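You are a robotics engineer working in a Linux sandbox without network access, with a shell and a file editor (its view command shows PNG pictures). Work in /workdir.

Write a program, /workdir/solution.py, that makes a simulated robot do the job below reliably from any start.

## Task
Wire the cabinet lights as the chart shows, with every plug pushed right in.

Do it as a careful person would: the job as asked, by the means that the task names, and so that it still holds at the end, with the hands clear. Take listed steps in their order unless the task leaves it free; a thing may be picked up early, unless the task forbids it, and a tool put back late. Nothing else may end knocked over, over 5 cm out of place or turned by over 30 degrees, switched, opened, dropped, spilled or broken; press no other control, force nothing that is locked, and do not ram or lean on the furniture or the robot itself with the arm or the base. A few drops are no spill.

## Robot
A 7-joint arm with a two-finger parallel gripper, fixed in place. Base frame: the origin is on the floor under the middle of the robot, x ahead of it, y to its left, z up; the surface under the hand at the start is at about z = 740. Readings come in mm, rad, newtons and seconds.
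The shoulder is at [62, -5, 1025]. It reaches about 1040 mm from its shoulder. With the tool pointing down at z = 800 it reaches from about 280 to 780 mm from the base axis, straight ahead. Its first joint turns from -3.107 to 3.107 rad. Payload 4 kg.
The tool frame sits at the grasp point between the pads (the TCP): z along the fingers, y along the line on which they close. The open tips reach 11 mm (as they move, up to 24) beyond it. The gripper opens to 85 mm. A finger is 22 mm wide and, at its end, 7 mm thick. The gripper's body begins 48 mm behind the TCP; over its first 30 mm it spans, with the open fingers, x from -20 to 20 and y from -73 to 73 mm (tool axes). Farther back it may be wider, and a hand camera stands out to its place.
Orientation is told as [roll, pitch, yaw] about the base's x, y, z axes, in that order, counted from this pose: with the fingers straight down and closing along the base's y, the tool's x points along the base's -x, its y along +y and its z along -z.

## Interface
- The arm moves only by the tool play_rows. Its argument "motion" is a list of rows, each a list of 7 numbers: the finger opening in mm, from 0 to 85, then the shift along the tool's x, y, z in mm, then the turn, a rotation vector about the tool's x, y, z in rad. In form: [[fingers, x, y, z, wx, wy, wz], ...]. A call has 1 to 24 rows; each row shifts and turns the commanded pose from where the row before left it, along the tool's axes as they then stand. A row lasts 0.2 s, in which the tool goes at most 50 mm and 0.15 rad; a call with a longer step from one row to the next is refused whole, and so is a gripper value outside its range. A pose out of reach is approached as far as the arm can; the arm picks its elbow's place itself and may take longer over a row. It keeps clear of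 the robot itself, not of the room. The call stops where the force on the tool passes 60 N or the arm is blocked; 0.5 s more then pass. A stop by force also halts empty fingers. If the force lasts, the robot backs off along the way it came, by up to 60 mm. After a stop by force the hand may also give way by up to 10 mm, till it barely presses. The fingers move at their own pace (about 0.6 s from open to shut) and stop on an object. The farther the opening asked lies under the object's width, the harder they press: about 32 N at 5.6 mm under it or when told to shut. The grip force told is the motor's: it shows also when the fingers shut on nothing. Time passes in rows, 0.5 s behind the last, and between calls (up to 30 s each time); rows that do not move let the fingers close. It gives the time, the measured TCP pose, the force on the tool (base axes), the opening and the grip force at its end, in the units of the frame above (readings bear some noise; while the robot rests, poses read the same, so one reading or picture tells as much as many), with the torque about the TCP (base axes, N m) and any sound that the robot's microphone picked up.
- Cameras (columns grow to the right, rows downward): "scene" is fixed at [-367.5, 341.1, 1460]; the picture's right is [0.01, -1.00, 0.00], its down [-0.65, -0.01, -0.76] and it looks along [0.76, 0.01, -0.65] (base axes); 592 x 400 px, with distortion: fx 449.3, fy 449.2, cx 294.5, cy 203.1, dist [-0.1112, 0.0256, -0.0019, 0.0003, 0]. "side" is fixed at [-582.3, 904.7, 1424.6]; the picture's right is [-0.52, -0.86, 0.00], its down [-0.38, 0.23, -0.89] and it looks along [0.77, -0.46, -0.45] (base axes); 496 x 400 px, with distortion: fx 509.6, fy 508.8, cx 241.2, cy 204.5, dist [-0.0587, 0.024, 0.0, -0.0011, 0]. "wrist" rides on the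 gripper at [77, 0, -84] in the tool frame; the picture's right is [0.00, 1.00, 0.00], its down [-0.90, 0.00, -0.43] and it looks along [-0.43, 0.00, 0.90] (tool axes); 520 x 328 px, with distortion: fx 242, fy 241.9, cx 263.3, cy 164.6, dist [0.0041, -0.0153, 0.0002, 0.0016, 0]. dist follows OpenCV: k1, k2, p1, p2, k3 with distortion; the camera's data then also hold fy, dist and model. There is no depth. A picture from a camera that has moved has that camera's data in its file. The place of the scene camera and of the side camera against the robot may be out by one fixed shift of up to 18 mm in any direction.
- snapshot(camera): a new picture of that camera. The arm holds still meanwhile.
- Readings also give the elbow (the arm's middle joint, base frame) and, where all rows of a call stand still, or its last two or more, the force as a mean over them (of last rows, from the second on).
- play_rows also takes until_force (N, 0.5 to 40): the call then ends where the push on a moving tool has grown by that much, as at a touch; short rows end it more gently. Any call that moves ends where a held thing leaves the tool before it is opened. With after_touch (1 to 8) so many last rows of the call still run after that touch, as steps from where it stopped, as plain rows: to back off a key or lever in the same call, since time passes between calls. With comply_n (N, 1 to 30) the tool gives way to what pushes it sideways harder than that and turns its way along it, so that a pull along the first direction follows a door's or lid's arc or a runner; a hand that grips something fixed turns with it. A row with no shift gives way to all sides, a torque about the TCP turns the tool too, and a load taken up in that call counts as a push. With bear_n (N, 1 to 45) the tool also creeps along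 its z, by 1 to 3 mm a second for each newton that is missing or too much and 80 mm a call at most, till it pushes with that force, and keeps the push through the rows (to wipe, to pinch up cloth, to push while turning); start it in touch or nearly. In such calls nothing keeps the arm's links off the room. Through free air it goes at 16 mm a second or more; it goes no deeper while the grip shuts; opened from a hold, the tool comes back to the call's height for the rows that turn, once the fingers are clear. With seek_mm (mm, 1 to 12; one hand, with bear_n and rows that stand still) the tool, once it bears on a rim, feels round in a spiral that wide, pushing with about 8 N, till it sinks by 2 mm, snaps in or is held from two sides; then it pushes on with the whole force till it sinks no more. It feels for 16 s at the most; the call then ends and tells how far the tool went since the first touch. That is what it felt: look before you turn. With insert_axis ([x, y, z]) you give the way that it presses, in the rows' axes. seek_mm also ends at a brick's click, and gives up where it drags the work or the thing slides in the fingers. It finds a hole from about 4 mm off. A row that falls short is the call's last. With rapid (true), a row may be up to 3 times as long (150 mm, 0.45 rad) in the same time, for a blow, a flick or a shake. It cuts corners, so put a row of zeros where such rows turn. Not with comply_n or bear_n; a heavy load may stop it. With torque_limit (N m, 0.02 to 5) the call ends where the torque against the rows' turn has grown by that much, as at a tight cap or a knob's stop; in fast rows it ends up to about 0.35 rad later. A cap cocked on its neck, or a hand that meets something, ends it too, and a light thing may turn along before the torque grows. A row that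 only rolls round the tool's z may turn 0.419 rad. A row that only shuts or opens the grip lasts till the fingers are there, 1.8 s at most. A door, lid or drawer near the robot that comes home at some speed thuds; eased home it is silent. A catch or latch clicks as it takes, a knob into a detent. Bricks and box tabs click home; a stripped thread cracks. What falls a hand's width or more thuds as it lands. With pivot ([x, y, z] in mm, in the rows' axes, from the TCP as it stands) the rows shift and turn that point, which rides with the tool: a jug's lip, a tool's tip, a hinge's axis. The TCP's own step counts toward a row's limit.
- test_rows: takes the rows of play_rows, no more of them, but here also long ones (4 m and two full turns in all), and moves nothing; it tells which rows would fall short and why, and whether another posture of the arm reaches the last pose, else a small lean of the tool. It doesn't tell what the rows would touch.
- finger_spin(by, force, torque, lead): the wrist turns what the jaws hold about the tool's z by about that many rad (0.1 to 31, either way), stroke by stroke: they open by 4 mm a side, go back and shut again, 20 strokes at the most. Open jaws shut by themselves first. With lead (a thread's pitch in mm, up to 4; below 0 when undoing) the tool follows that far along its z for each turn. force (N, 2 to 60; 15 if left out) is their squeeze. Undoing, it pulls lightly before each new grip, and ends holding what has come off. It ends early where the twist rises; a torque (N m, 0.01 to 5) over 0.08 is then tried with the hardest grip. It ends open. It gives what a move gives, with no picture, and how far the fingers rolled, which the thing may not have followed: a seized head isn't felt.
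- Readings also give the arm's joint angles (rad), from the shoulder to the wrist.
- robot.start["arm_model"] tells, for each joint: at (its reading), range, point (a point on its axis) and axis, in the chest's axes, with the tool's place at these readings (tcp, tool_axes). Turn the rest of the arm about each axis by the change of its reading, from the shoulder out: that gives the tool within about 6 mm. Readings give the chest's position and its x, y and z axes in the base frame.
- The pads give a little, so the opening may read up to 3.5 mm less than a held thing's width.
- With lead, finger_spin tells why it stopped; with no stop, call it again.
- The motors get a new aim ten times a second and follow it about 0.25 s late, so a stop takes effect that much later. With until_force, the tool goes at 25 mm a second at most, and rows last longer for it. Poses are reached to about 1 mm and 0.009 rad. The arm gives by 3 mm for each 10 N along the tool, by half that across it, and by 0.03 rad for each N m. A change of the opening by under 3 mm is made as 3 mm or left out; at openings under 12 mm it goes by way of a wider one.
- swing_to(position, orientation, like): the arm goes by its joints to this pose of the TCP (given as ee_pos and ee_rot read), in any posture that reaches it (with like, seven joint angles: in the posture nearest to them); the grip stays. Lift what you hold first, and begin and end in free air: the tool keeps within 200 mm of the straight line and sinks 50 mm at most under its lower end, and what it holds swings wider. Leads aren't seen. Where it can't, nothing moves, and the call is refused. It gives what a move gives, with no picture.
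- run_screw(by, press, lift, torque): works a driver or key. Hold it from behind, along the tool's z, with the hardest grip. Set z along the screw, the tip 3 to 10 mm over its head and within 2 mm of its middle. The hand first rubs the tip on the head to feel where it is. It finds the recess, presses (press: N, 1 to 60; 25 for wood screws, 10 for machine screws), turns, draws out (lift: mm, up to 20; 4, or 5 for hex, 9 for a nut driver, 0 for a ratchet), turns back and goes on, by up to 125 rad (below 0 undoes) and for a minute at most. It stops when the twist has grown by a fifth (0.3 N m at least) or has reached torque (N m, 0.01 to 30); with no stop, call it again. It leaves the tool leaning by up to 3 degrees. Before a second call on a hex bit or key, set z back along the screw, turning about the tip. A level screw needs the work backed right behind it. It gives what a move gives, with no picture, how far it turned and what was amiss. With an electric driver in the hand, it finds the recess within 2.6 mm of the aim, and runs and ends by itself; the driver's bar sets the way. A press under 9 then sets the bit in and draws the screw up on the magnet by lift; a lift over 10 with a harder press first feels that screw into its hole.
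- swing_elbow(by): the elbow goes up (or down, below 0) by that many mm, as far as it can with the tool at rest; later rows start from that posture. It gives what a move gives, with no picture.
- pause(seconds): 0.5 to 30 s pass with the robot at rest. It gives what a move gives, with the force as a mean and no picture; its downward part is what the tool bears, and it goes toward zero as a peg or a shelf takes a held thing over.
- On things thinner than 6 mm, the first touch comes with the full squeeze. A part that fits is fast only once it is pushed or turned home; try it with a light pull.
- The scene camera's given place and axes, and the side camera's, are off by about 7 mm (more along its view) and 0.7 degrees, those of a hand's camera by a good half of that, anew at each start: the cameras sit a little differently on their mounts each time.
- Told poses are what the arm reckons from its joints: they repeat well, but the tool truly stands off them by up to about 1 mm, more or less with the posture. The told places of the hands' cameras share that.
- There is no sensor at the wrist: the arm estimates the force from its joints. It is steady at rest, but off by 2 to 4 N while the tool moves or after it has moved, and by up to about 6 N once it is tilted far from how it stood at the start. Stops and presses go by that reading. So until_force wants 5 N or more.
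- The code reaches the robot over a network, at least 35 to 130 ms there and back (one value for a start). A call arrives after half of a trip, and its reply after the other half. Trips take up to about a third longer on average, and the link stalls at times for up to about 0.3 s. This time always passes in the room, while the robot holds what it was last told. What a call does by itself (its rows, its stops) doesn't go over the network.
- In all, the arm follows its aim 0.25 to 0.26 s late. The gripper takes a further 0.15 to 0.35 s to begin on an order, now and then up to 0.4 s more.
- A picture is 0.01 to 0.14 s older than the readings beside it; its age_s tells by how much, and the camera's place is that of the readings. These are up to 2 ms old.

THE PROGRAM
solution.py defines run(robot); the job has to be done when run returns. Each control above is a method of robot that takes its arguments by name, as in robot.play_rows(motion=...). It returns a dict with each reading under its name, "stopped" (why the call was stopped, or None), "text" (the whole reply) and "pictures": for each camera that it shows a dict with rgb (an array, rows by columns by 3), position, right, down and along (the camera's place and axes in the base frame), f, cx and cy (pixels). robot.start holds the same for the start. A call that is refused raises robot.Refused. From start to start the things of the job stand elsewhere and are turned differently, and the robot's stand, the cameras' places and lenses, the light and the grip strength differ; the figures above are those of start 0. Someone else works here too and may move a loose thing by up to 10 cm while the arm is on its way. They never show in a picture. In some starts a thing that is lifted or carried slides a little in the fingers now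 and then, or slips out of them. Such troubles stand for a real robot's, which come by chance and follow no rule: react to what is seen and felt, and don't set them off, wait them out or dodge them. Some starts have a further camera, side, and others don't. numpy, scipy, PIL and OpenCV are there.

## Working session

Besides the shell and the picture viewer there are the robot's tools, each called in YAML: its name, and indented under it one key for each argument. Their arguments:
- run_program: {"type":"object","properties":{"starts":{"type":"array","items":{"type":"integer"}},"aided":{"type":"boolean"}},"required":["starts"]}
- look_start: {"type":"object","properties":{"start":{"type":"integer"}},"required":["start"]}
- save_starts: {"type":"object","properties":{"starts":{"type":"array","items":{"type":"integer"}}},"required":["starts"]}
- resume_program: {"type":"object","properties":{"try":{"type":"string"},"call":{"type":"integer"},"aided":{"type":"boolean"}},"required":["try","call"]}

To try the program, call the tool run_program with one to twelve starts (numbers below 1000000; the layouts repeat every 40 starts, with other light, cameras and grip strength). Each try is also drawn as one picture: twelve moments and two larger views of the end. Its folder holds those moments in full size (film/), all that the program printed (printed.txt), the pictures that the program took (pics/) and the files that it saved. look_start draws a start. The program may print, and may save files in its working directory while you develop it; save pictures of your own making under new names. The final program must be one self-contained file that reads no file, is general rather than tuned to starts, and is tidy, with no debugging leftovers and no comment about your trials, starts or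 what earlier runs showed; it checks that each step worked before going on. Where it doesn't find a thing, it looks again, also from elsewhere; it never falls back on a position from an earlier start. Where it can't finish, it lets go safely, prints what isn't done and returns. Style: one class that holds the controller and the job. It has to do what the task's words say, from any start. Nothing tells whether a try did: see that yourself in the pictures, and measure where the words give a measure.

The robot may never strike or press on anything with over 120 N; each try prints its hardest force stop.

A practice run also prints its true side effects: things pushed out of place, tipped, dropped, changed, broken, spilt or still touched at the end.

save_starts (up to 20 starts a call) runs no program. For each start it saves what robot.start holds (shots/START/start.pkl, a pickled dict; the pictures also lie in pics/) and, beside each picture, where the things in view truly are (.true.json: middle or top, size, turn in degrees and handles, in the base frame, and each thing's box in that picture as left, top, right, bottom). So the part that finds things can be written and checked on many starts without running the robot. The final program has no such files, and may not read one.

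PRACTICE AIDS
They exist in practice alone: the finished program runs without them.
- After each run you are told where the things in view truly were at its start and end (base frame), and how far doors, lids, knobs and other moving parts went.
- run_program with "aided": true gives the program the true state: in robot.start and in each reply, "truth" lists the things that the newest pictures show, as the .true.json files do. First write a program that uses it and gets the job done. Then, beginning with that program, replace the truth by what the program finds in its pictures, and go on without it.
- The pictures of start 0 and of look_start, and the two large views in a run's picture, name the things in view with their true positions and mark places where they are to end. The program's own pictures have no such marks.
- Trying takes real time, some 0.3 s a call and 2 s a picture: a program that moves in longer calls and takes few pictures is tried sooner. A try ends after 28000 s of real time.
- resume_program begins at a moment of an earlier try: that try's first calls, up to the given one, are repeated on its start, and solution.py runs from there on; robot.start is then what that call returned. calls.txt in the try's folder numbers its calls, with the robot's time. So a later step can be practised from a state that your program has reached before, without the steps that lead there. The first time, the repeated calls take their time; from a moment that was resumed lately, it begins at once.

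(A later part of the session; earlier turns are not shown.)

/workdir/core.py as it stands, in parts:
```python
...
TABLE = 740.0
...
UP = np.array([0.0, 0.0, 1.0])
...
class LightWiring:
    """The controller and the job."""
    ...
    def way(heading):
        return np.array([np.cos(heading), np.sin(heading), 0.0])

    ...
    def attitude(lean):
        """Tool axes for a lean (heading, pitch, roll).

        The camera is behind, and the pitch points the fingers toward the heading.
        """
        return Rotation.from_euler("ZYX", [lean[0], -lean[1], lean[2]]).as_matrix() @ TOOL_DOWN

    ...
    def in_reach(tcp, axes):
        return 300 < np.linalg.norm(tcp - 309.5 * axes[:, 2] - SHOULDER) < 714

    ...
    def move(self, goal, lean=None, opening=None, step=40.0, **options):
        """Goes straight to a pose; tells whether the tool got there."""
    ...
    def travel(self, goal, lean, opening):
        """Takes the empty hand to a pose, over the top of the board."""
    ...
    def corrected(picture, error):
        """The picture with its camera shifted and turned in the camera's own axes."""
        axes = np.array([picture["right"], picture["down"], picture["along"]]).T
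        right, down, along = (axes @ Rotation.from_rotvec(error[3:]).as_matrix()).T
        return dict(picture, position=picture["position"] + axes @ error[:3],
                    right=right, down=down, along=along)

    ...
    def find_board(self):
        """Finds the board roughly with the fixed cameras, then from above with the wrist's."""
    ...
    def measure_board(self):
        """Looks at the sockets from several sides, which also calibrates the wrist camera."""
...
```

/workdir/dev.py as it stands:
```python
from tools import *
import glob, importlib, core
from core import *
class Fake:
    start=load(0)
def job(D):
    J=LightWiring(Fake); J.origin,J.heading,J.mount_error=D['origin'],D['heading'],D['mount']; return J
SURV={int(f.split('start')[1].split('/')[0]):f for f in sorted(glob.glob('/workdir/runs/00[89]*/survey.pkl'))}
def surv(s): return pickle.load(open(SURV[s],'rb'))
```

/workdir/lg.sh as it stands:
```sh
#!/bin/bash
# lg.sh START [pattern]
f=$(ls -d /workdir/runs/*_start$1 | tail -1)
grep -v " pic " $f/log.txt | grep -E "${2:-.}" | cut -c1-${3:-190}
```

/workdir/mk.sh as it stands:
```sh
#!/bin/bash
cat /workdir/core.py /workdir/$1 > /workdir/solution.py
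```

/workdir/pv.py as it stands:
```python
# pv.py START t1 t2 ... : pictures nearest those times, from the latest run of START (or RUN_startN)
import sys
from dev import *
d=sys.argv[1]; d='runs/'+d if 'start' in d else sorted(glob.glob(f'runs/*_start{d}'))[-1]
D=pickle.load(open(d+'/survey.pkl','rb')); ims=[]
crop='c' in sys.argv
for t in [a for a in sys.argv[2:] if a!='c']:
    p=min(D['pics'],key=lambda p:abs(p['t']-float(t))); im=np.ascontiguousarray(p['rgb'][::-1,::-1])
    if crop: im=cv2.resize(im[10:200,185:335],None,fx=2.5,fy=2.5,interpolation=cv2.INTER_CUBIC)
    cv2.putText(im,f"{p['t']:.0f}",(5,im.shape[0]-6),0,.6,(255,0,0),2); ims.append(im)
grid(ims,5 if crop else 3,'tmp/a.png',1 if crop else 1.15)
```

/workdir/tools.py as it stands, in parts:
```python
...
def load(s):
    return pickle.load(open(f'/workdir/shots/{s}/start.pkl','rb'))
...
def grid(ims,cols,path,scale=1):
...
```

View /workdir/tmp/a.png

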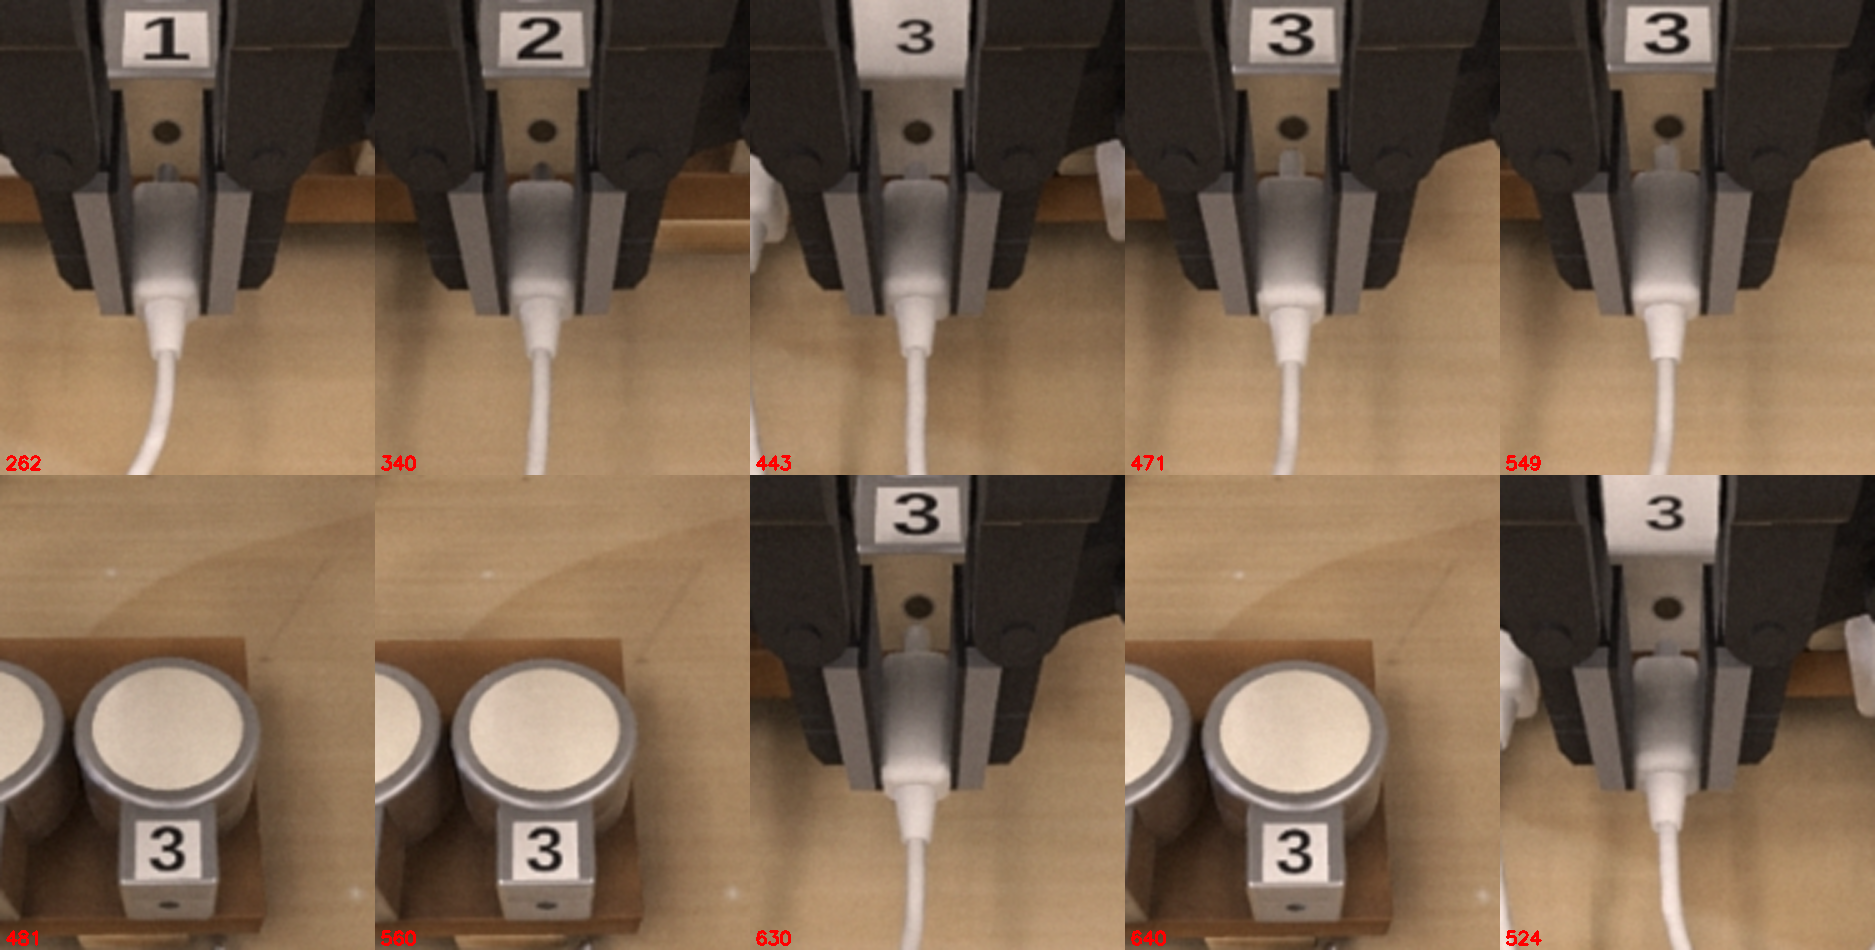

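```bash
cd /workdir
./lg.sh 35 . 170 | sed -n '14,32p;50,64p'; ./lg.sh 1 . 170 | sed -n '56,74p'; python3 pv.py 0 455 459 483; cp tmp/a.png tmp/b.png; python3 pv.py 35 438 443 467; python3 -c "
from tools import *
grid([np.array(Image.open('tmp/b.png')),np.array(Image.open('tmp/a.png'))],1,'tmp/a.png')"
```

```text
117 survey [453.  27. 935.] [('g', 497.0, -6.0, 1, 0.96), ('g', 453.0, -8.0, 0, 0.86)]
120 survey [498. -11. 843.] [('g', 496.0, -6.0, 1, 0.98), ('g', 451.0, -7.0, 2, 0.94)]
120 grasp grey [496.  -6. 747.] [0.81 0.   0.  ] 30 7.7 0.31
128 shut 14.0 [-3.9  0.5 20. ] [ 0.1 -0.   0.4]
145 put_down [ 528.    2. 1163.] True stopped in row 14: the force on the tool changed by as much as was asked; the commanded pose now lies on the row's line, as far alon
167 survey [452.  23. 935.] [('g', 477.0, -18.0, 35, 0.96), ('g', 526.0, 15.0, 31, 0.9)]
170 survey [479. -22. 841.] [('g', 476.0, -18.0, 35, 0.98), ('g', 526.0, 16.0, 31, 0.94)]
170 grasp grey [476. -18. 747.] [7.67 0.   0.  ] 30 21.2 0.14
177 shut 14.0 [-3.2  0.3 20. ] [0.1 1.  1.2]
197 spot [327. -85. 747.]
213 push sensor OUT 0 snap -4.0 [  0.  -11.   -1.2] [ -5. -38.   8.] 14.0 [ 0.6  1.1 -0.8  1.2 -2.4 -1.3 -0.6]
219 survey [327. -82. 896.] [('g', 312.0, -88.0, -55, 0.96)]
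223 survey [310. -90. 842.] [('g', 314.0, -88.0, -57, 0.92)]
223 grasp grey [314. -88. 747.] [6.08 0.   0.  ] 30 33.4 0.25
230 shut 14.0 [-4.3  0.4 19.9] [1.3 1.  0.2]
241 push splitter IN 0 snap -4.8 [ -0.3 -10.2  -1.5] [ -7. -37.   8.] 14.0 [ 0.5  1.1 -0.8  1.2 -2.4 -1.3 -0.5]
247 survey [-173.   77.  959.] [('w', -240.0, 93.0, 8, 0.99), ('w', -197.0, 95.0, 4, 0.99)]
251 survey [-195.   84.  842.] [('w', -197.0, 96.0, 3, 1.0), ('w', -240.0, 93.0, 7, 0.99)]
251 grasp white [-197.   96.  747.] [7.12 0.3  0.  ] 30 8.4 0.54
393 grasp white [416. -95. 747.] [6.12 0.   0.  ] 30 40.2 0.11
399 shut 14.0 [-4.2 -0.1 20.3] [1.  0.8 0.4]
419 spot [481. -85. 747.]
435 push splitter 2 0 snap -3.3 [  0.2 -11.7  -1.6] [ -9. -35.   7.] 14.0 [ 0.4  1.1 -0.8  1.2 -2.4 -1.3 -0.4]
441 survey [481. -82. 895.] [('w', 460.0, -93.0, -48, 0.97)]
445 survey [457. -96. 841.] [('w', 462.0, -93.0, -51, 0.98)]
445 grasp white [462. -93. 747.] [6.17 0.   0.  ] 30 39.8 0.09
451 shut 14.0 [-4.   0.3 19.9] [0.3 0.7 0.4]
462 push light 2 0 None -6.6 [ -0.4  -8.4 -11.7] [ -4. -32.  -7.] 14.0 [ 0.2  1.1 -0.8  1.1 -2.4 -1.3 -0.2]
467 gap light 2 9.25 0.08 0.87 481
473 shut 0.0 [-4.2  0.3 19.8] [0.5 0.4 1.1]
473 put_down [347. -28. 809.] False None None 0.0 [0. 0. 1.]
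478 survey [481. -83. 896.] []
480 survey [551. -82. 896.] [('w', 341.0, -17.0, 7, 0.76)]
482 survey [411. -82. 897.] [('w', 344.0, -17.0, -3, 0.87)]
423 grasp white [526. -88. 747.] [5.94 0.   0.  ] 30 63.1 0.13
430 shut 14.1 [-3.4  0.1 20.4] [ 1.5 -0.3 -1.7]
449 spot [457. -70. 747.]
465 push splitter 3 0 snap -3.2 [ -0.4 -11.8  -1.4] [ 1. -3.  1.] 14.1 [ 0.6  0.9 -0.7  1.4 -2.5 -1.1 -0.6]
470 survey [457. -67. 895.] [('w', 431.0, -51.0, -88, 0.95)]
478 shut 14.1 [-4.2 -0.2 19.1] [-0.2  1.3 -2.1]
498 spot [497. -85. 747.]
516 push splitter 3 0 snap -1.2 [ -0.  -13.8  -0.6] [ 0. -3.  1.] 14.1 [ 0.6  0.9 -0.8  1.4 -2.5 -1.1 -0.7]
522 survey [498. -82. 895.] [('w', 488.0, -66.0, -170, 0.97)]
529 shut 14.1 [-3.5 -0.5 20.8] [ 1.1 -0.1 -1.2]
550 spot [537. -85. 747.]
568 push splitter 3 0 snap -0.9 [  0.1 -14.1  -0.6] [ 0. -2.  0.] 14.1 [ 0.6  0.9 -0.8  1.4 -2.5 -1.1 -0.7]
574 survey [537. -81. 895.] [('w', 542.0, -65.0, -120, 0.91)]
580 survey [539. -61. 842.] [('w', 542.0, -66.0, -120, 0.9)]
580 grasp white [542. -66. 747.] [4.97 0.   0.  ] 30 46.3 0.25
587 shut 14.1 [-3.9 -0.3 20.6] [ 0.4  0.8 -0. ]
599 push light 3 0 snap -3.6 [  0.1 -11.4  -1.3] [ -9. -34.   5.] 14.1 [ 0.2  1.  -0.9  1.4 -2.3 -1.2 -0.4]
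606 gap sensor IN -2.25 0.011 1.0 457
606 gap driver OUT -2.75 0.018 1.0 453
```

View /workdir/tmp/a.png

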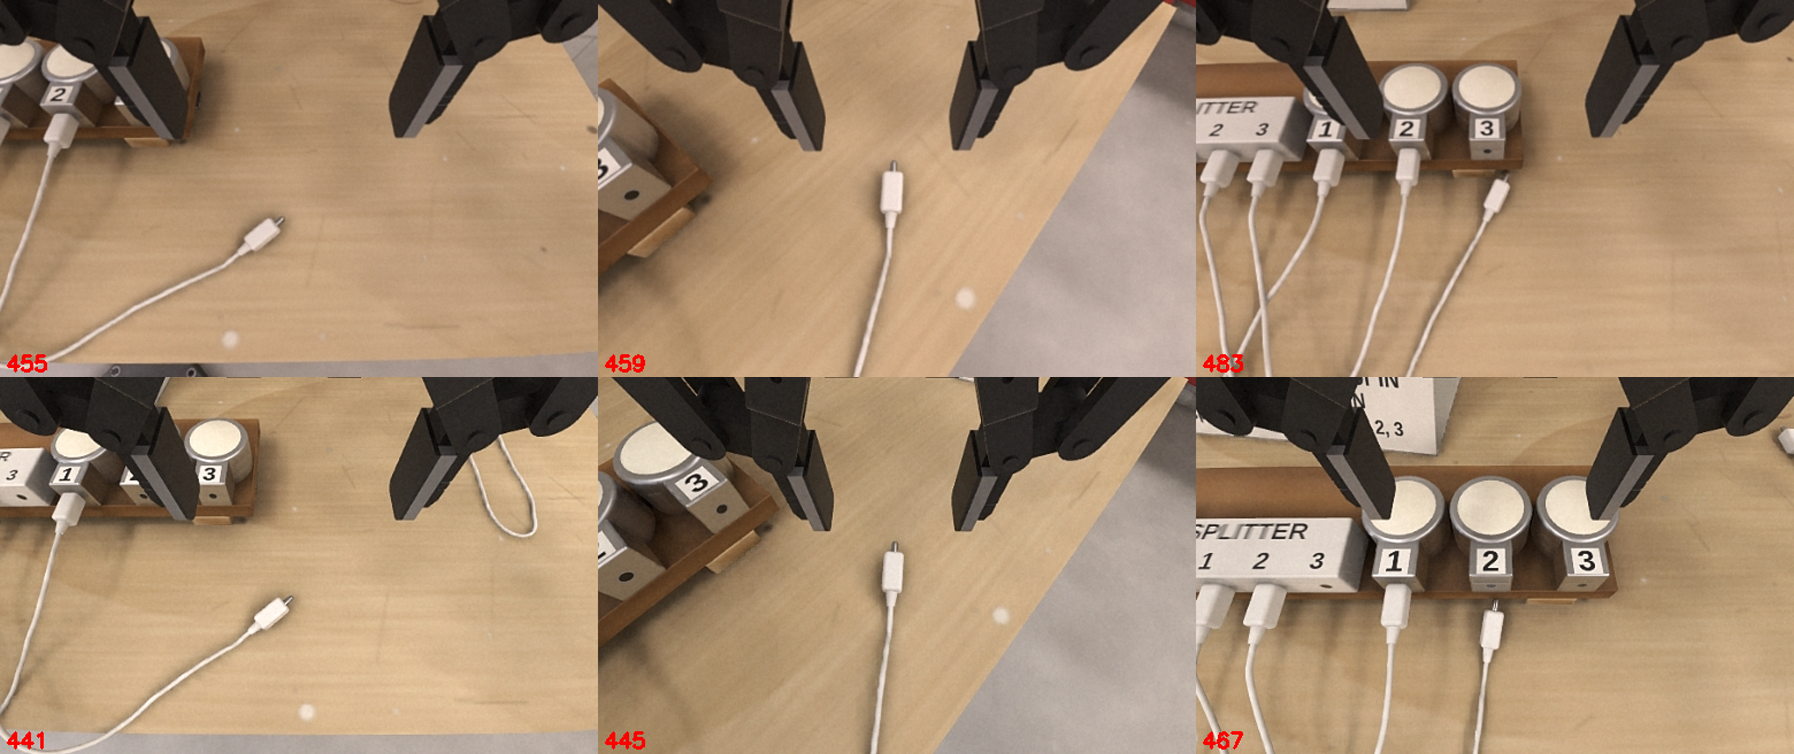

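```bash
cd /workdir && cat > t_hand.py <<'EOF'

import pickle
def run(robot):
    J=LightWiring(robot); J.find_board(); J.measure_board()
    rng=np.random.default_rng(int(J.origin[0]*10)); data=[]
    T=[t for t in robot.start['truth'] if 'plug' in t['name']]
    J.loose=[dict(at=np.array(t['centre']),heading=np.radians(t['yaw']+90),score=1,colour=t['name'].split()[0]) for t in T]
    J.benches=[]
    for colour in ('black','grey','white'):
        gs=[g for g in map(J.plan_grip,[p for p in J.loose if p['colour']==colour]) if g and g['lean'][1]==0 and g['lean'][2]==0]
        if not gs: continue
        g=max(gs,key=lambda g:min(g['gap'],12)-np.linalg.norm(g['tcp'][:2])/100); at,h=g['thing']['at'],g['thing']['heading']
        J.travel(g['tcp']+20*UP,g['lean'],28)
        for k in range(7):
            pitch=rng.uniform(-.3,.3) if k else 0.; lean=(h,pitch,0); R=J.attitude(lean)
            tips=at-(4+rng.uniform(-4,4))*J.way(h); tips[2]=TABLE+max(2,1.5+11*abs(np.sin(pitch)))+rng.uniform(0,3)
            tcp=tips-24*R[:,2]
            if not J.in_reach(tcp+60*UP,R): continue
            J.move(tcp,lean,28,step=10); J.move(J.aim,opening=0); low=J.aim.copy()
            J.move(low+65*UP,step=30)
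            r=robot.snapshot(camera='wrist'); p=dict(r['pictures']['wrist']); p['hand']=(J.tcp,J.axes,J.reply['opening']); p=J.corrected(p,J.mount_error)
            ts=[t for t in r['truth'] if 'plug' in t['name']]; t=min(ts,key=lambda t:np.linalg.norm(t['centre']-J.tcp))
            data.append(dict(pic=p,truth=t,colour=colour,pitch=pitch,heading=h))
            if J.reply['opening']<10: break
            J.move(low+.5*UP,step=30); J.move(J.aim,opening=28)
            at=np.array([*t['centre'][:2],747.])
    pickle.dump(data,open('hand.pkl','wb')); print(len(data))
EOF
./mk.sh t_hand.py; python3 - <<'EOF'
import pickle,numpy as np
B=pickle.load(open('/workdir/tmp/boards.pkl','rb'))
B=list(B.values()) if isinstance(B,dict) else B
print(np.sort([round(b[1]*np.cos(b[3])+b[2]*np.sin(b[3])-55) if abs(b[3])<3 else round(b[1]*np.cos(np.radians(b[3]))+b[2]*np.sin(np.radians(b[3]))-55) for b in B]))
EOF
```

```text
[410 426 430 434 438 475 475 481 481 489 518 518 521 523 523 526 526 529
 529 529 532 535 538 549 560 560 566 569 569 571 574 577 580 588 600 603
 614 622 631 639]
```

run_program:
  starts: [2,3,4,8,9,12,14,19]
  aided: true

```text
start 2: the program ran to its end; ended at 164 s after 132 calls; force stops 0; side effects: none; picture: runs/018_start2/film.png
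truly, at the start (base frame, mm): black light lead middle [226.0, 607.0, 743.0]; black light plug middle [325.0, 672.0, 747.0], turned -75.0 degrees; black light plug middle [336.0, 629.0, 747.0], turned -75.0 degrees; grey light lead middle [573.0, 11.0, 744.0]; grey light plug middle [564.0, 129.0, 747.0], turned -6.0 degrees; grey light plug middle [608.0, 120.0, 747.0], turned -7.0 degrees; white light lead middle [106.0, 508.0, 743.0]; white light plug middle [111.0, 624.0, 747.0], turned -14.0 degrees; white light plug middle [154.0, 614.0, 747.0], turned -14.0 degrees; white light lead middle [632.0, -31.0, 744.0]; white light plug middle [680.0, 73.0, 747.0], turned -32.0 degrees; white light plug middle [716.0, 51.0, 747.0], turned -35.0 degrees; white light lead middle [731.0, 145.0, 743.0]; white light plug middle [815.0, 224.0, 747.0], turned -58.0 degrees; white light plug middle [839.0, 187.0, 747.0], turned -58.0 degrees
truly, at the end (base frame, mm): black light lead middle [229.0, 602.0, 743.0]; black light plug middle [325.0, 672.0, 747.0], turned -75.0 degrees; black light plug middle [337.0, 630.0, 747.0], turned -75.0 degrees; grey light lead middle [574.0, 12.0, 744.0]; grey light plug middle [564.0, 130.0, 747.0], turned -6.0 degrees; grey light plug middle [608.0, 121.0, 747.0], turned -4.0 degrees; white light lead middle [111.0, 508.0, 743.0]; white light plug middle [111.0, 624.0, 747.0], turned -14.0 degrees; white light plug middle [153.0, 615.0, 747.0], turned -14.0 degrees; white light lead middle [629.0, -29.0, 743.0]; white light plug middle [680.0, 73.0, 747.0], turned -33.0 degrees; white light plug middle [716.0, 51.0, 747.0], turned -35.0 degrees; white light lead middle [731.0, 145.0, 743.0]; white light plug middle [815.0,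 224.0, 747.0], turned -58.0 degrees; white light plug middle [839.0, 187.0, 747.0], turned -58.0 degrees
18

start 3: the program ran to its end; ended at 156 s after 126 calls; force stops 0; side effects: none; picture: runs/018_start3/film.png
truly, at the start (base frame, mm): black light lead middle [190.0, 349.0, 742.0]; black light plug middle [256.0, 446.0, 747.0], turned -45.0 degrees; black light plug middle [287.0, 414.0, 747.0], turned -45.0 degrees; grey light lead middle [608.0, 115.0, 743.0]; grey light plug middle [688.0, 200.0, 747.0], turned -54.0 degrees; grey light plug middle [714.0, 164.0, 747.0], turned -54.0 degrees; white light lead middle [218.0, 601.0, 743.0]; white light plug middle [243.0, 715.0, 747.0], turned -23.0 degrees; white light plug middle [283.0, 697.0, 747.0], turned -23.0 degrees; white light lead middle [740.0, 130.0, 743.0]; white light plug middle [846.0, 182.0, 747.0], turned -82.0 degrees; white light plug middle [852.0, 139.0, 747.0], turned -82.0 degrees; white light lead middle [694.0, -149.0, 743.0]; white light plug middle [700.0, -33.0, 747.0], turned -14.0 degrees; white light plug middle [743.0, -43.0, 747.0], turned -14.0 degrees
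truly, at the end (base frame, mm): black light lead middle [195.0, 344.0, 742.0]; black light plug middle [256.0, 446.0, 747.0], turned -45.0 degrees; black light plug middle [288.0, 412.0, 747.0], turned -45.0 degrees; grey light lead middle [611.0, 111.0, 743.0]; grey light plug middle [688.0, 200.0, 747.0], turned -54.0 degrees; grey light plug middle [713.0, 164.0, 747.0], turned -54.0 degrees; white light lead middle [218.0, 601.0, 743.0]; white light plug middle [243.0, 715.0, 747.0], turned -23.0 degrees; white light plug middle [283.0, 697.0, 747.0], turned -23.0 degrees; white light lead middle [737.0, 129.0, 743.0]; white light plug middle [840.0, 181.0, 747.0], turned -84.0 degrees; white light plug middle [852.0, 139.0, 747.0], turned -82.0 degrees; white light lead middle [688.0, -147.0, 742.0]; white light plug middle [701.0, -33.0, 747.0], turned -15.0 degrees; white light plug middle [743.0, -43.0, 747.0], turned -14.0 degrees
17

start 4: the program ran to its end; ended at 126 s after 105 calls; force stops 0; side effects: none; picture: runs/018_start4/film.png
truly, at the start (base frame, mm): black light lead middle [194.0, 641.0, 743.0]; black light plug middle [299.0, 691.0, 747.0], turned -76.0 degrees; black light plug middle [310.0, 649.0, 747.0], turned -76.0 degrees; grey light lead middle [502.0, 117.0, 743.0]; grey light plug middle [596.0, 186.0, 747.0], turned -64.0 degrees; grey light plug middle [615.0, 146.0, 747.0], turned -64.0 degrees; white light lead middle [39.0, 558.0, 743.0]; white light plug middle [101.0, 657.0, 747.0], turned -43.0 degrees; white light plug middle [133.0, 627.0, 747.0], turned -43.0 degrees; white light lead middle [666.0, 116.0, 743.0]; white light plug middle [662.0, 233.0, 747.0], turned -9.0 degrees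; white light plug middle [705.0, 226.0, 747.0], turned -9.0 degrees; white light lead middle [593.0, -47.0, 743.0]; white light plug middle [696.0, 7.0, 747.0], turned -73.0 degrees; white light plug middle [709.0, -35.0, 747.0], turned -73.0 degrees; wiring chart middle [639.0, 507.0, 873.0], turned -46.0 degrees
truly, at the end (base frame, mm): black light lead middle [190.0, 644.0, 743.0]; black light plug middle [296.0, 692.0, 747.0], turned -79.0 degrees; black light plug middle [307.0, 647.0, 747.0], turned -75.0 degrees; grey light lead middle [506.0, 110.0, 743.0]; grey light plug middle [596.0, 186.0, 747.0], turned -64.0 degrees; grey light plug middle [615.0, 148.0, 747.0], turned -63.0 degrees; white light lead middle [45.0, 555.0, 743.0]; white light plug middle [101.0, 657.0, 747.0], turned -43.0 degrees; white light plug middle [133.0, 630.0, 747.0], turned -43.0 degrees; white light lead middle [666.0, 116.0, 743.0]; white light plug middle [662.0, 233.0, 747.0], turned -9.0 degrees; white light plug middle [705.0, 226.0, 747.0], turned -9.0 degrees; white light lead middle [593.0, -47.0, 743.0]; white light plug middle [696.0, 7.0, 747.0], turned -73.0 degrees; white light plug middle [709.0, -35.0, 747.0], turned -73.0 degrees
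14

start 8: the program ran to its end; ended at 111 s after 93 calls; force stops 0; side effects: none; picture: runs/018_start8/film.png
truly, at the start (base frame, mm): black light lead middle [126.0, 523.0, 743.0]; black light plug middle [199.0, 610.0, 747.0], turned -48.0 degrees; black light plug middle [225.0, 585.0, 747.0], turned -49.0 degrees; grey light lead middle [643.0, 254.0, 744.0]; grey light plug middle [690.0, 364.0, 747.0], turned -49.0 degrees; grey light plug middle [719.0, 331.0, 747.0], turned -49.0 degrees; white light lead middle [114.0, 566.0, 743.0]; white light plug middle [124.0, 673.0, 747.0], turned -27.0 degrees; white light plug middle [173.0, 675.0, 747.0], turned -18.0 degrees; white light lead middle [710.0, 236.0, 743.0]; white light plug middle [799.0, 312.0, 747.0], turned -61.0 degrees; white light plug middle [820.0, 273.0, 747.0], turned -61.0 degrees; white light lead middle [728.0, 96.0, 743.0]; white light plug middle [794.0, 192.0, 747.0], turned -46.0 degrees; white light plug middle [825.0, 160.0, 747.0], turned -46.0 degrees
truly, at the end (base frame, mm): black light lead middle [125.0, 524.0, 743.0]; black light plug middle [198.0, 613.0, 747.0], turned -49.0 degrees; black light plug middle [225.0, 585.0, 747.0], turned -49.0 degrees; grey light lead middle [643.0, 254.0, 744.0]; grey light plug middle [690.0, 364.0, 747.0], turned -49.0 degrees; grey light plug middle [719.0, 331.0, 747.0], turned -49.0 degrees; white light lead middle [112.0, 568.0, 743.0]; white light plug middle [125.0, 675.0, 747.0], turned -27.0 degrees; white light plug middle [173.0, 675.0, 747.0], turned -18.0 degrees; white light lead middle [710.0, 236.0, 743.0]; white light plug middle [799.0, 312.0, 747.0], turned -61.0 degrees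; white light plug middle [820.0, 273.0, 747.0], turned -61.0 degrees; white light lead middle [728.0, 96.0, 743.0]; white light plug middle [794.0, 192.0, 747.0], turned -46.0 degrees; white light plug middle [825.0, 160.0, 747.0], turned -46.0 degrees
12

start 9: the program ran to its end; ended at 113 s after 87 calls; force stops 0; side effects: none; picture: runs/018_start9/film.png
truly, at the start (base frame, mm): black light lead middle [149.0, 571.0, 743.0]; black light plug middle [230.0, 657.0, 747.0], turned -58.0 degrees; black light plug middle [253.0, 620.0, 747.0], turned -58.0 degrees; grey light lead middle [622.0, 223.0, 744.0]; grey light plug middle [708.0, 304.0, 747.0], turned -63.0 degrees; grey light plug middle [728.0, 265.0, 747.0], turned -63.0 degrees; white light lead middle [-8.0, 584.0, 743.0]; white light plug middle [99.0, 630.0, 747.0], turned -78.0 degrees; white light plug middle [108.0, 587.0, 747.0], turned -78.0 degrees; white light lead middle [679.0, 201.0, 743.0]; white light plug middle [789.0, 237.0, 747.0], turned -83.0 degrees; white light plug middle [795.0, 193.0, 747.0], turned -83.0 degrees; white light lead middle [659.0, 29.0, 743.0]; white light plug middle [715.0, 131.0, 747.0], turned -39.0 degrees; white light plug middle [749.0, 103.0, 747.0], turned -39.0 degrees
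truly, at the end (base frame, mm): black light lead middle [150.0, 567.0, 743.0]; black light plug middle [228.0, 652.0, 747.0], turned -57.0 degrees; black light plug middle [253.0, 620.0, 747.0], turned -59.0 degrees; grey light lead middle [622.0, 223.0, 744.0]; grey light plug middle [708.0, 304.0, 747.0], turned -63.0 degrees; grey light plug middle [728.0, 265.0, 747.0], turned -63.0 degrees; white light lead middle [-7.0, 579.0, 743.0]; white light plug middle [99.0, 630.0, 747.0], turned -78.0 degrees; white light plug middle [107.0, 588.0, 747.0], turned -77.0 degrees; white light lead middle [679.0, 201.0, 743.0]; white light plug middle [789.0, 237.0, 747.0], turned -83.0 degrees; white light plug middle [795.0, 193.0, 747.0], turned -83.0 degrees; white light lead middle [659.0, 29.0, 743.0]; white light plug middle [715.0, 131.0, 747.0], turned -39.0 degrees; white light plug middle [749.0, 103.0, 747.0], turned -39.0 degrees
11

start 12: the program ran to its end; ended at 173 s after 144 calls; force stops 0; side effects: none; picture: runs/018_start12/film.png
truly, at the start (base frame, mm): black light lead middle [143.0, 523.0, 743.0]; black light plug middle [223.0, 608.0, 747.0], turned -54.0 degrees; black light plug middle [249.0, 572.0, 747.0], turned -54.0 degrees; grey light lead middle [508.0, 85.0, 742.0]; grey light plug middle [562.0, 189.0, 747.0], turned -38.0 degrees; grey light plug middle [597.0, 161.0, 747.0], turned -38.0 degrees; white light lead middle [195.0, 730.0, 743.0]; white light plug middle [302.0, 775.0, 747.0], turned -78.0 degrees; white light plug middle [311.0, 732.0, 747.0], turned -78.0 degrees; white light lead middle [603.0, 31.0, 743.0]; white light plug middle [695.0, 102.0, 747.0], turned -63.0 degrees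; white light plug middle [715.0, 62.0, 747.0], turned -63.0 degrees; white light lead middle [778.0, 133.0, 743.0]; white light plug middle [813.0, 245.0, 747.0], turned -32.0 degrees; white light plug middle [851.0, 221.0, 747.0], turned -32.0 degrees; wiring chart middle [717.0, 568.0, 873.0], turned -37.0 degrees
truly, at the end (base frame, mm): black light lead middle [145.0, 519.0, 743.0]; black light plug middle [223.0, 608.0, 747.0], turned -54.0 degrees; black light plug middle [246.0, 573.0, 747.0], turned -54.0 degrees; grey light lead middle [504.0, 90.0, 742.0]; grey light plug middle [563.0, 190.0, 747.0], turned -38.0 degrees; grey light plug middle [597.0, 161.0, 747.0], turned -38.0 degrees; white light lead middle [195.0, 730.0, 743.0]; white light plug middle [302.0, 775.0, 747.0], turned -78.0 degrees; white light plug middle [311.0, 732.0, 747.0], turned -78.0 degrees; white light lead middle [601.0, 38.0, 743.0]; white light plug middle [697.0, 103.0, 747.0], turned -63.0 degrees; white light plug middle [715.0, 62.0, 747.0], turned -64.0 degrees; white light lead middle [778.0, 133.0, 743.0]; white light plug middle [813.0, 245.0, 747.0], turned -32.0 degrees; white light plug middle [851.0, 221.0, 747.0], turned -32.0 degrees
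20

start 14: the program ran to its end; ended at 154 s after 132 calls; force stops 0; side effects: none; picture: runs/018_start14/film.png
truly, at the start (base frame, mm): black light lead middle [134.0, 526.0, 743.0]; black light plug middle [152.0, 641.0, 747.0], turned -19.0 degrees; black light plug middle [193.0, 626.0, 747.0], turned -20.0 degrees; grey light lead middle [584.0, 274.0, 751.0]; grey light plug middle [555.0, 335.0, 747.0], turned -51.0 degrees; grey light plug middle [583.0, 301.0, 747.0], turned -51.0 degrees; white light lead middle [124.0, 669.0, 743.0]; white light plug middle [149.0, 782.0, 747.0], turned -22.0 degrees; white light plug middle [190.0, 765.0, 747.0], turned -23.0 degrees; white light lead middle [586.0, 184.0, 743.0]; white light plug middle [688.0, 240.0, 747.0], turned -72.0 degrees; white light plug middle [702.0, 198.0, 747.0], turned -72.0 degrees; white light lead middle [672.0, 18.0, 743.0]; white light plug middle [730.0, 118.0, 747.0], turned -41.0 degrees; white light plug middle [763.0, 89.0, 747.0], turned -41.0 degrees
truly, at the end (base frame, mm): black light lead middle [128.0, 529.0, 743.0]; black light plug middle [151.0, 643.0, 747.0], turned -19.0 degrees; black light plug middle [193.0, 626.0, 747.0], turned -20.0 degrees; grey light lead middle [590.0, 277.0, 747.0]; grey light plug middle [555.0, 336.0, 747.0], turned -50.0 degrees; grey light plug middle [583.0, 299.0, 747.0], turned -47.0 degrees; white light lead middle [123.0, 668.0, 743.0]; white light plug middle [149.0, 782.0, 747.0], turned -22.0 degrees; white light plug middle [189.0, 764.0, 747.0], turned -24.0 degrees; white light lead middle [585.0, 191.0, 744.0]; white light plug middle [688.0, 244.0, 747.0], turned -73.0 degrees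; white light plug middle [702.0, 198.0, 747.0], turned -72.0 degrees; white light lead middle [672.0, 18.0, 743.0]; white light plug middle [730.0, 118.0, 747.0], turned -41.0 degrees; white light plug middle [763.0, 89.0, 747.0], turned -41.0 degrees; downlight box middle [990.0, 339.0, 795.0], turned -53.0 degrees
18

start 19: the program ran to its end; ended at 119 s after 93 calls; force stops 0; side effects: none; picture: runs/018_start19/film.png
truly, at the start (base frame, mm): black light lead middle [98.0, 581.0, 743.0]; black light plug middle [123.0, 695.0, 747.0], turned -24.0 degrees; black light plug middle [164.0, 677.0, 747.0], turned -24.0 degrees; grey light lead middle [646.0, 285.0, 744.0]; grey light plug middle [692.0, 390.0, 747.0], turned -35.0 degrees; grey light plug middle [728.0, 365.0, 747.0], turned -35.0 degrees; white light lead middle [175.0, 700.0, 743.0]; white light plug middle [213.0, 810.0, 747.0], turned -30.0 degrees; white light plug middle [251.0, 788.0, 747.0], turned -30.0 degrees; white light lead middle [539.0, 266.0, 743.0]; white light plug middle [648.0, 307.0, 747.0], turned -80.0 degrees; white light plug middle [656.0, 263.0, 747.0], turned -80.0 degrees; white light lead middle [692.0, 178.0, 743.0]; white light plug middle [797.0, 228.0, 747.0], turned -75.0 degrees; white light plug middle [808.0, 185.0, 747.0], turned -75.0 degrees
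truly, at the end (base frame, mm): black light lead middle [91.0, 585.0, 743.0]; black light plug middle [125.0, 696.0, 747.0], turned -25.0 degrees; black light plug middle [163.0, 676.0, 747.0], turned -24.0 degrees; grey light lead middle [649.0, 281.0, 744.0]; grey light plug middle [692.0, 390.0, 747.0], turned -35.0 degrees; grey light plug middle [726.0, 361.0, 747.0], turned -29.0 degrees; white light lead middle [173.0, 700.0, 743.0]; white light plug middle [212.0, 808.0, 747.0], turned -32.0 degrees; white light plug middle [251.0, 788.0, 747.0], turned -30.0 degrees; white light lead middle [541.0, 259.0, 743.0]; white light plug middle [648.0, 307.0, 747.0], turned -80.0 degrees; white light plug middle [657.0, 261.0, 747.0], turned -80.0 degrees; white light lead middle [692.0, 178.0, 743.0]; white light plug middle [797.0, 228.0, 747.0], turned -75.0 degrees; white light plug middle [808.0, 185.0, 747.0], turned -75.0 degrees; wiring chart middle [556.0, 648.0, 873.0], turned -38.0 degrees
12
```

```bash
cd /workdir && wc -l core.py && ls
```

```text
988 core.py
base.py
boardtest.py
core.py
dev.py
e_plugs.py
geo.py
lg.sh
mk.sh
pics
pv.py
runs
shots
solution.py
start0
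t_hand.py
t_hang.py
t_ins.py
t_ins2.py
t_ins3.py
t_job.py
t_survey.py
t_swing.py
tmp
tools.py
tri.py
```

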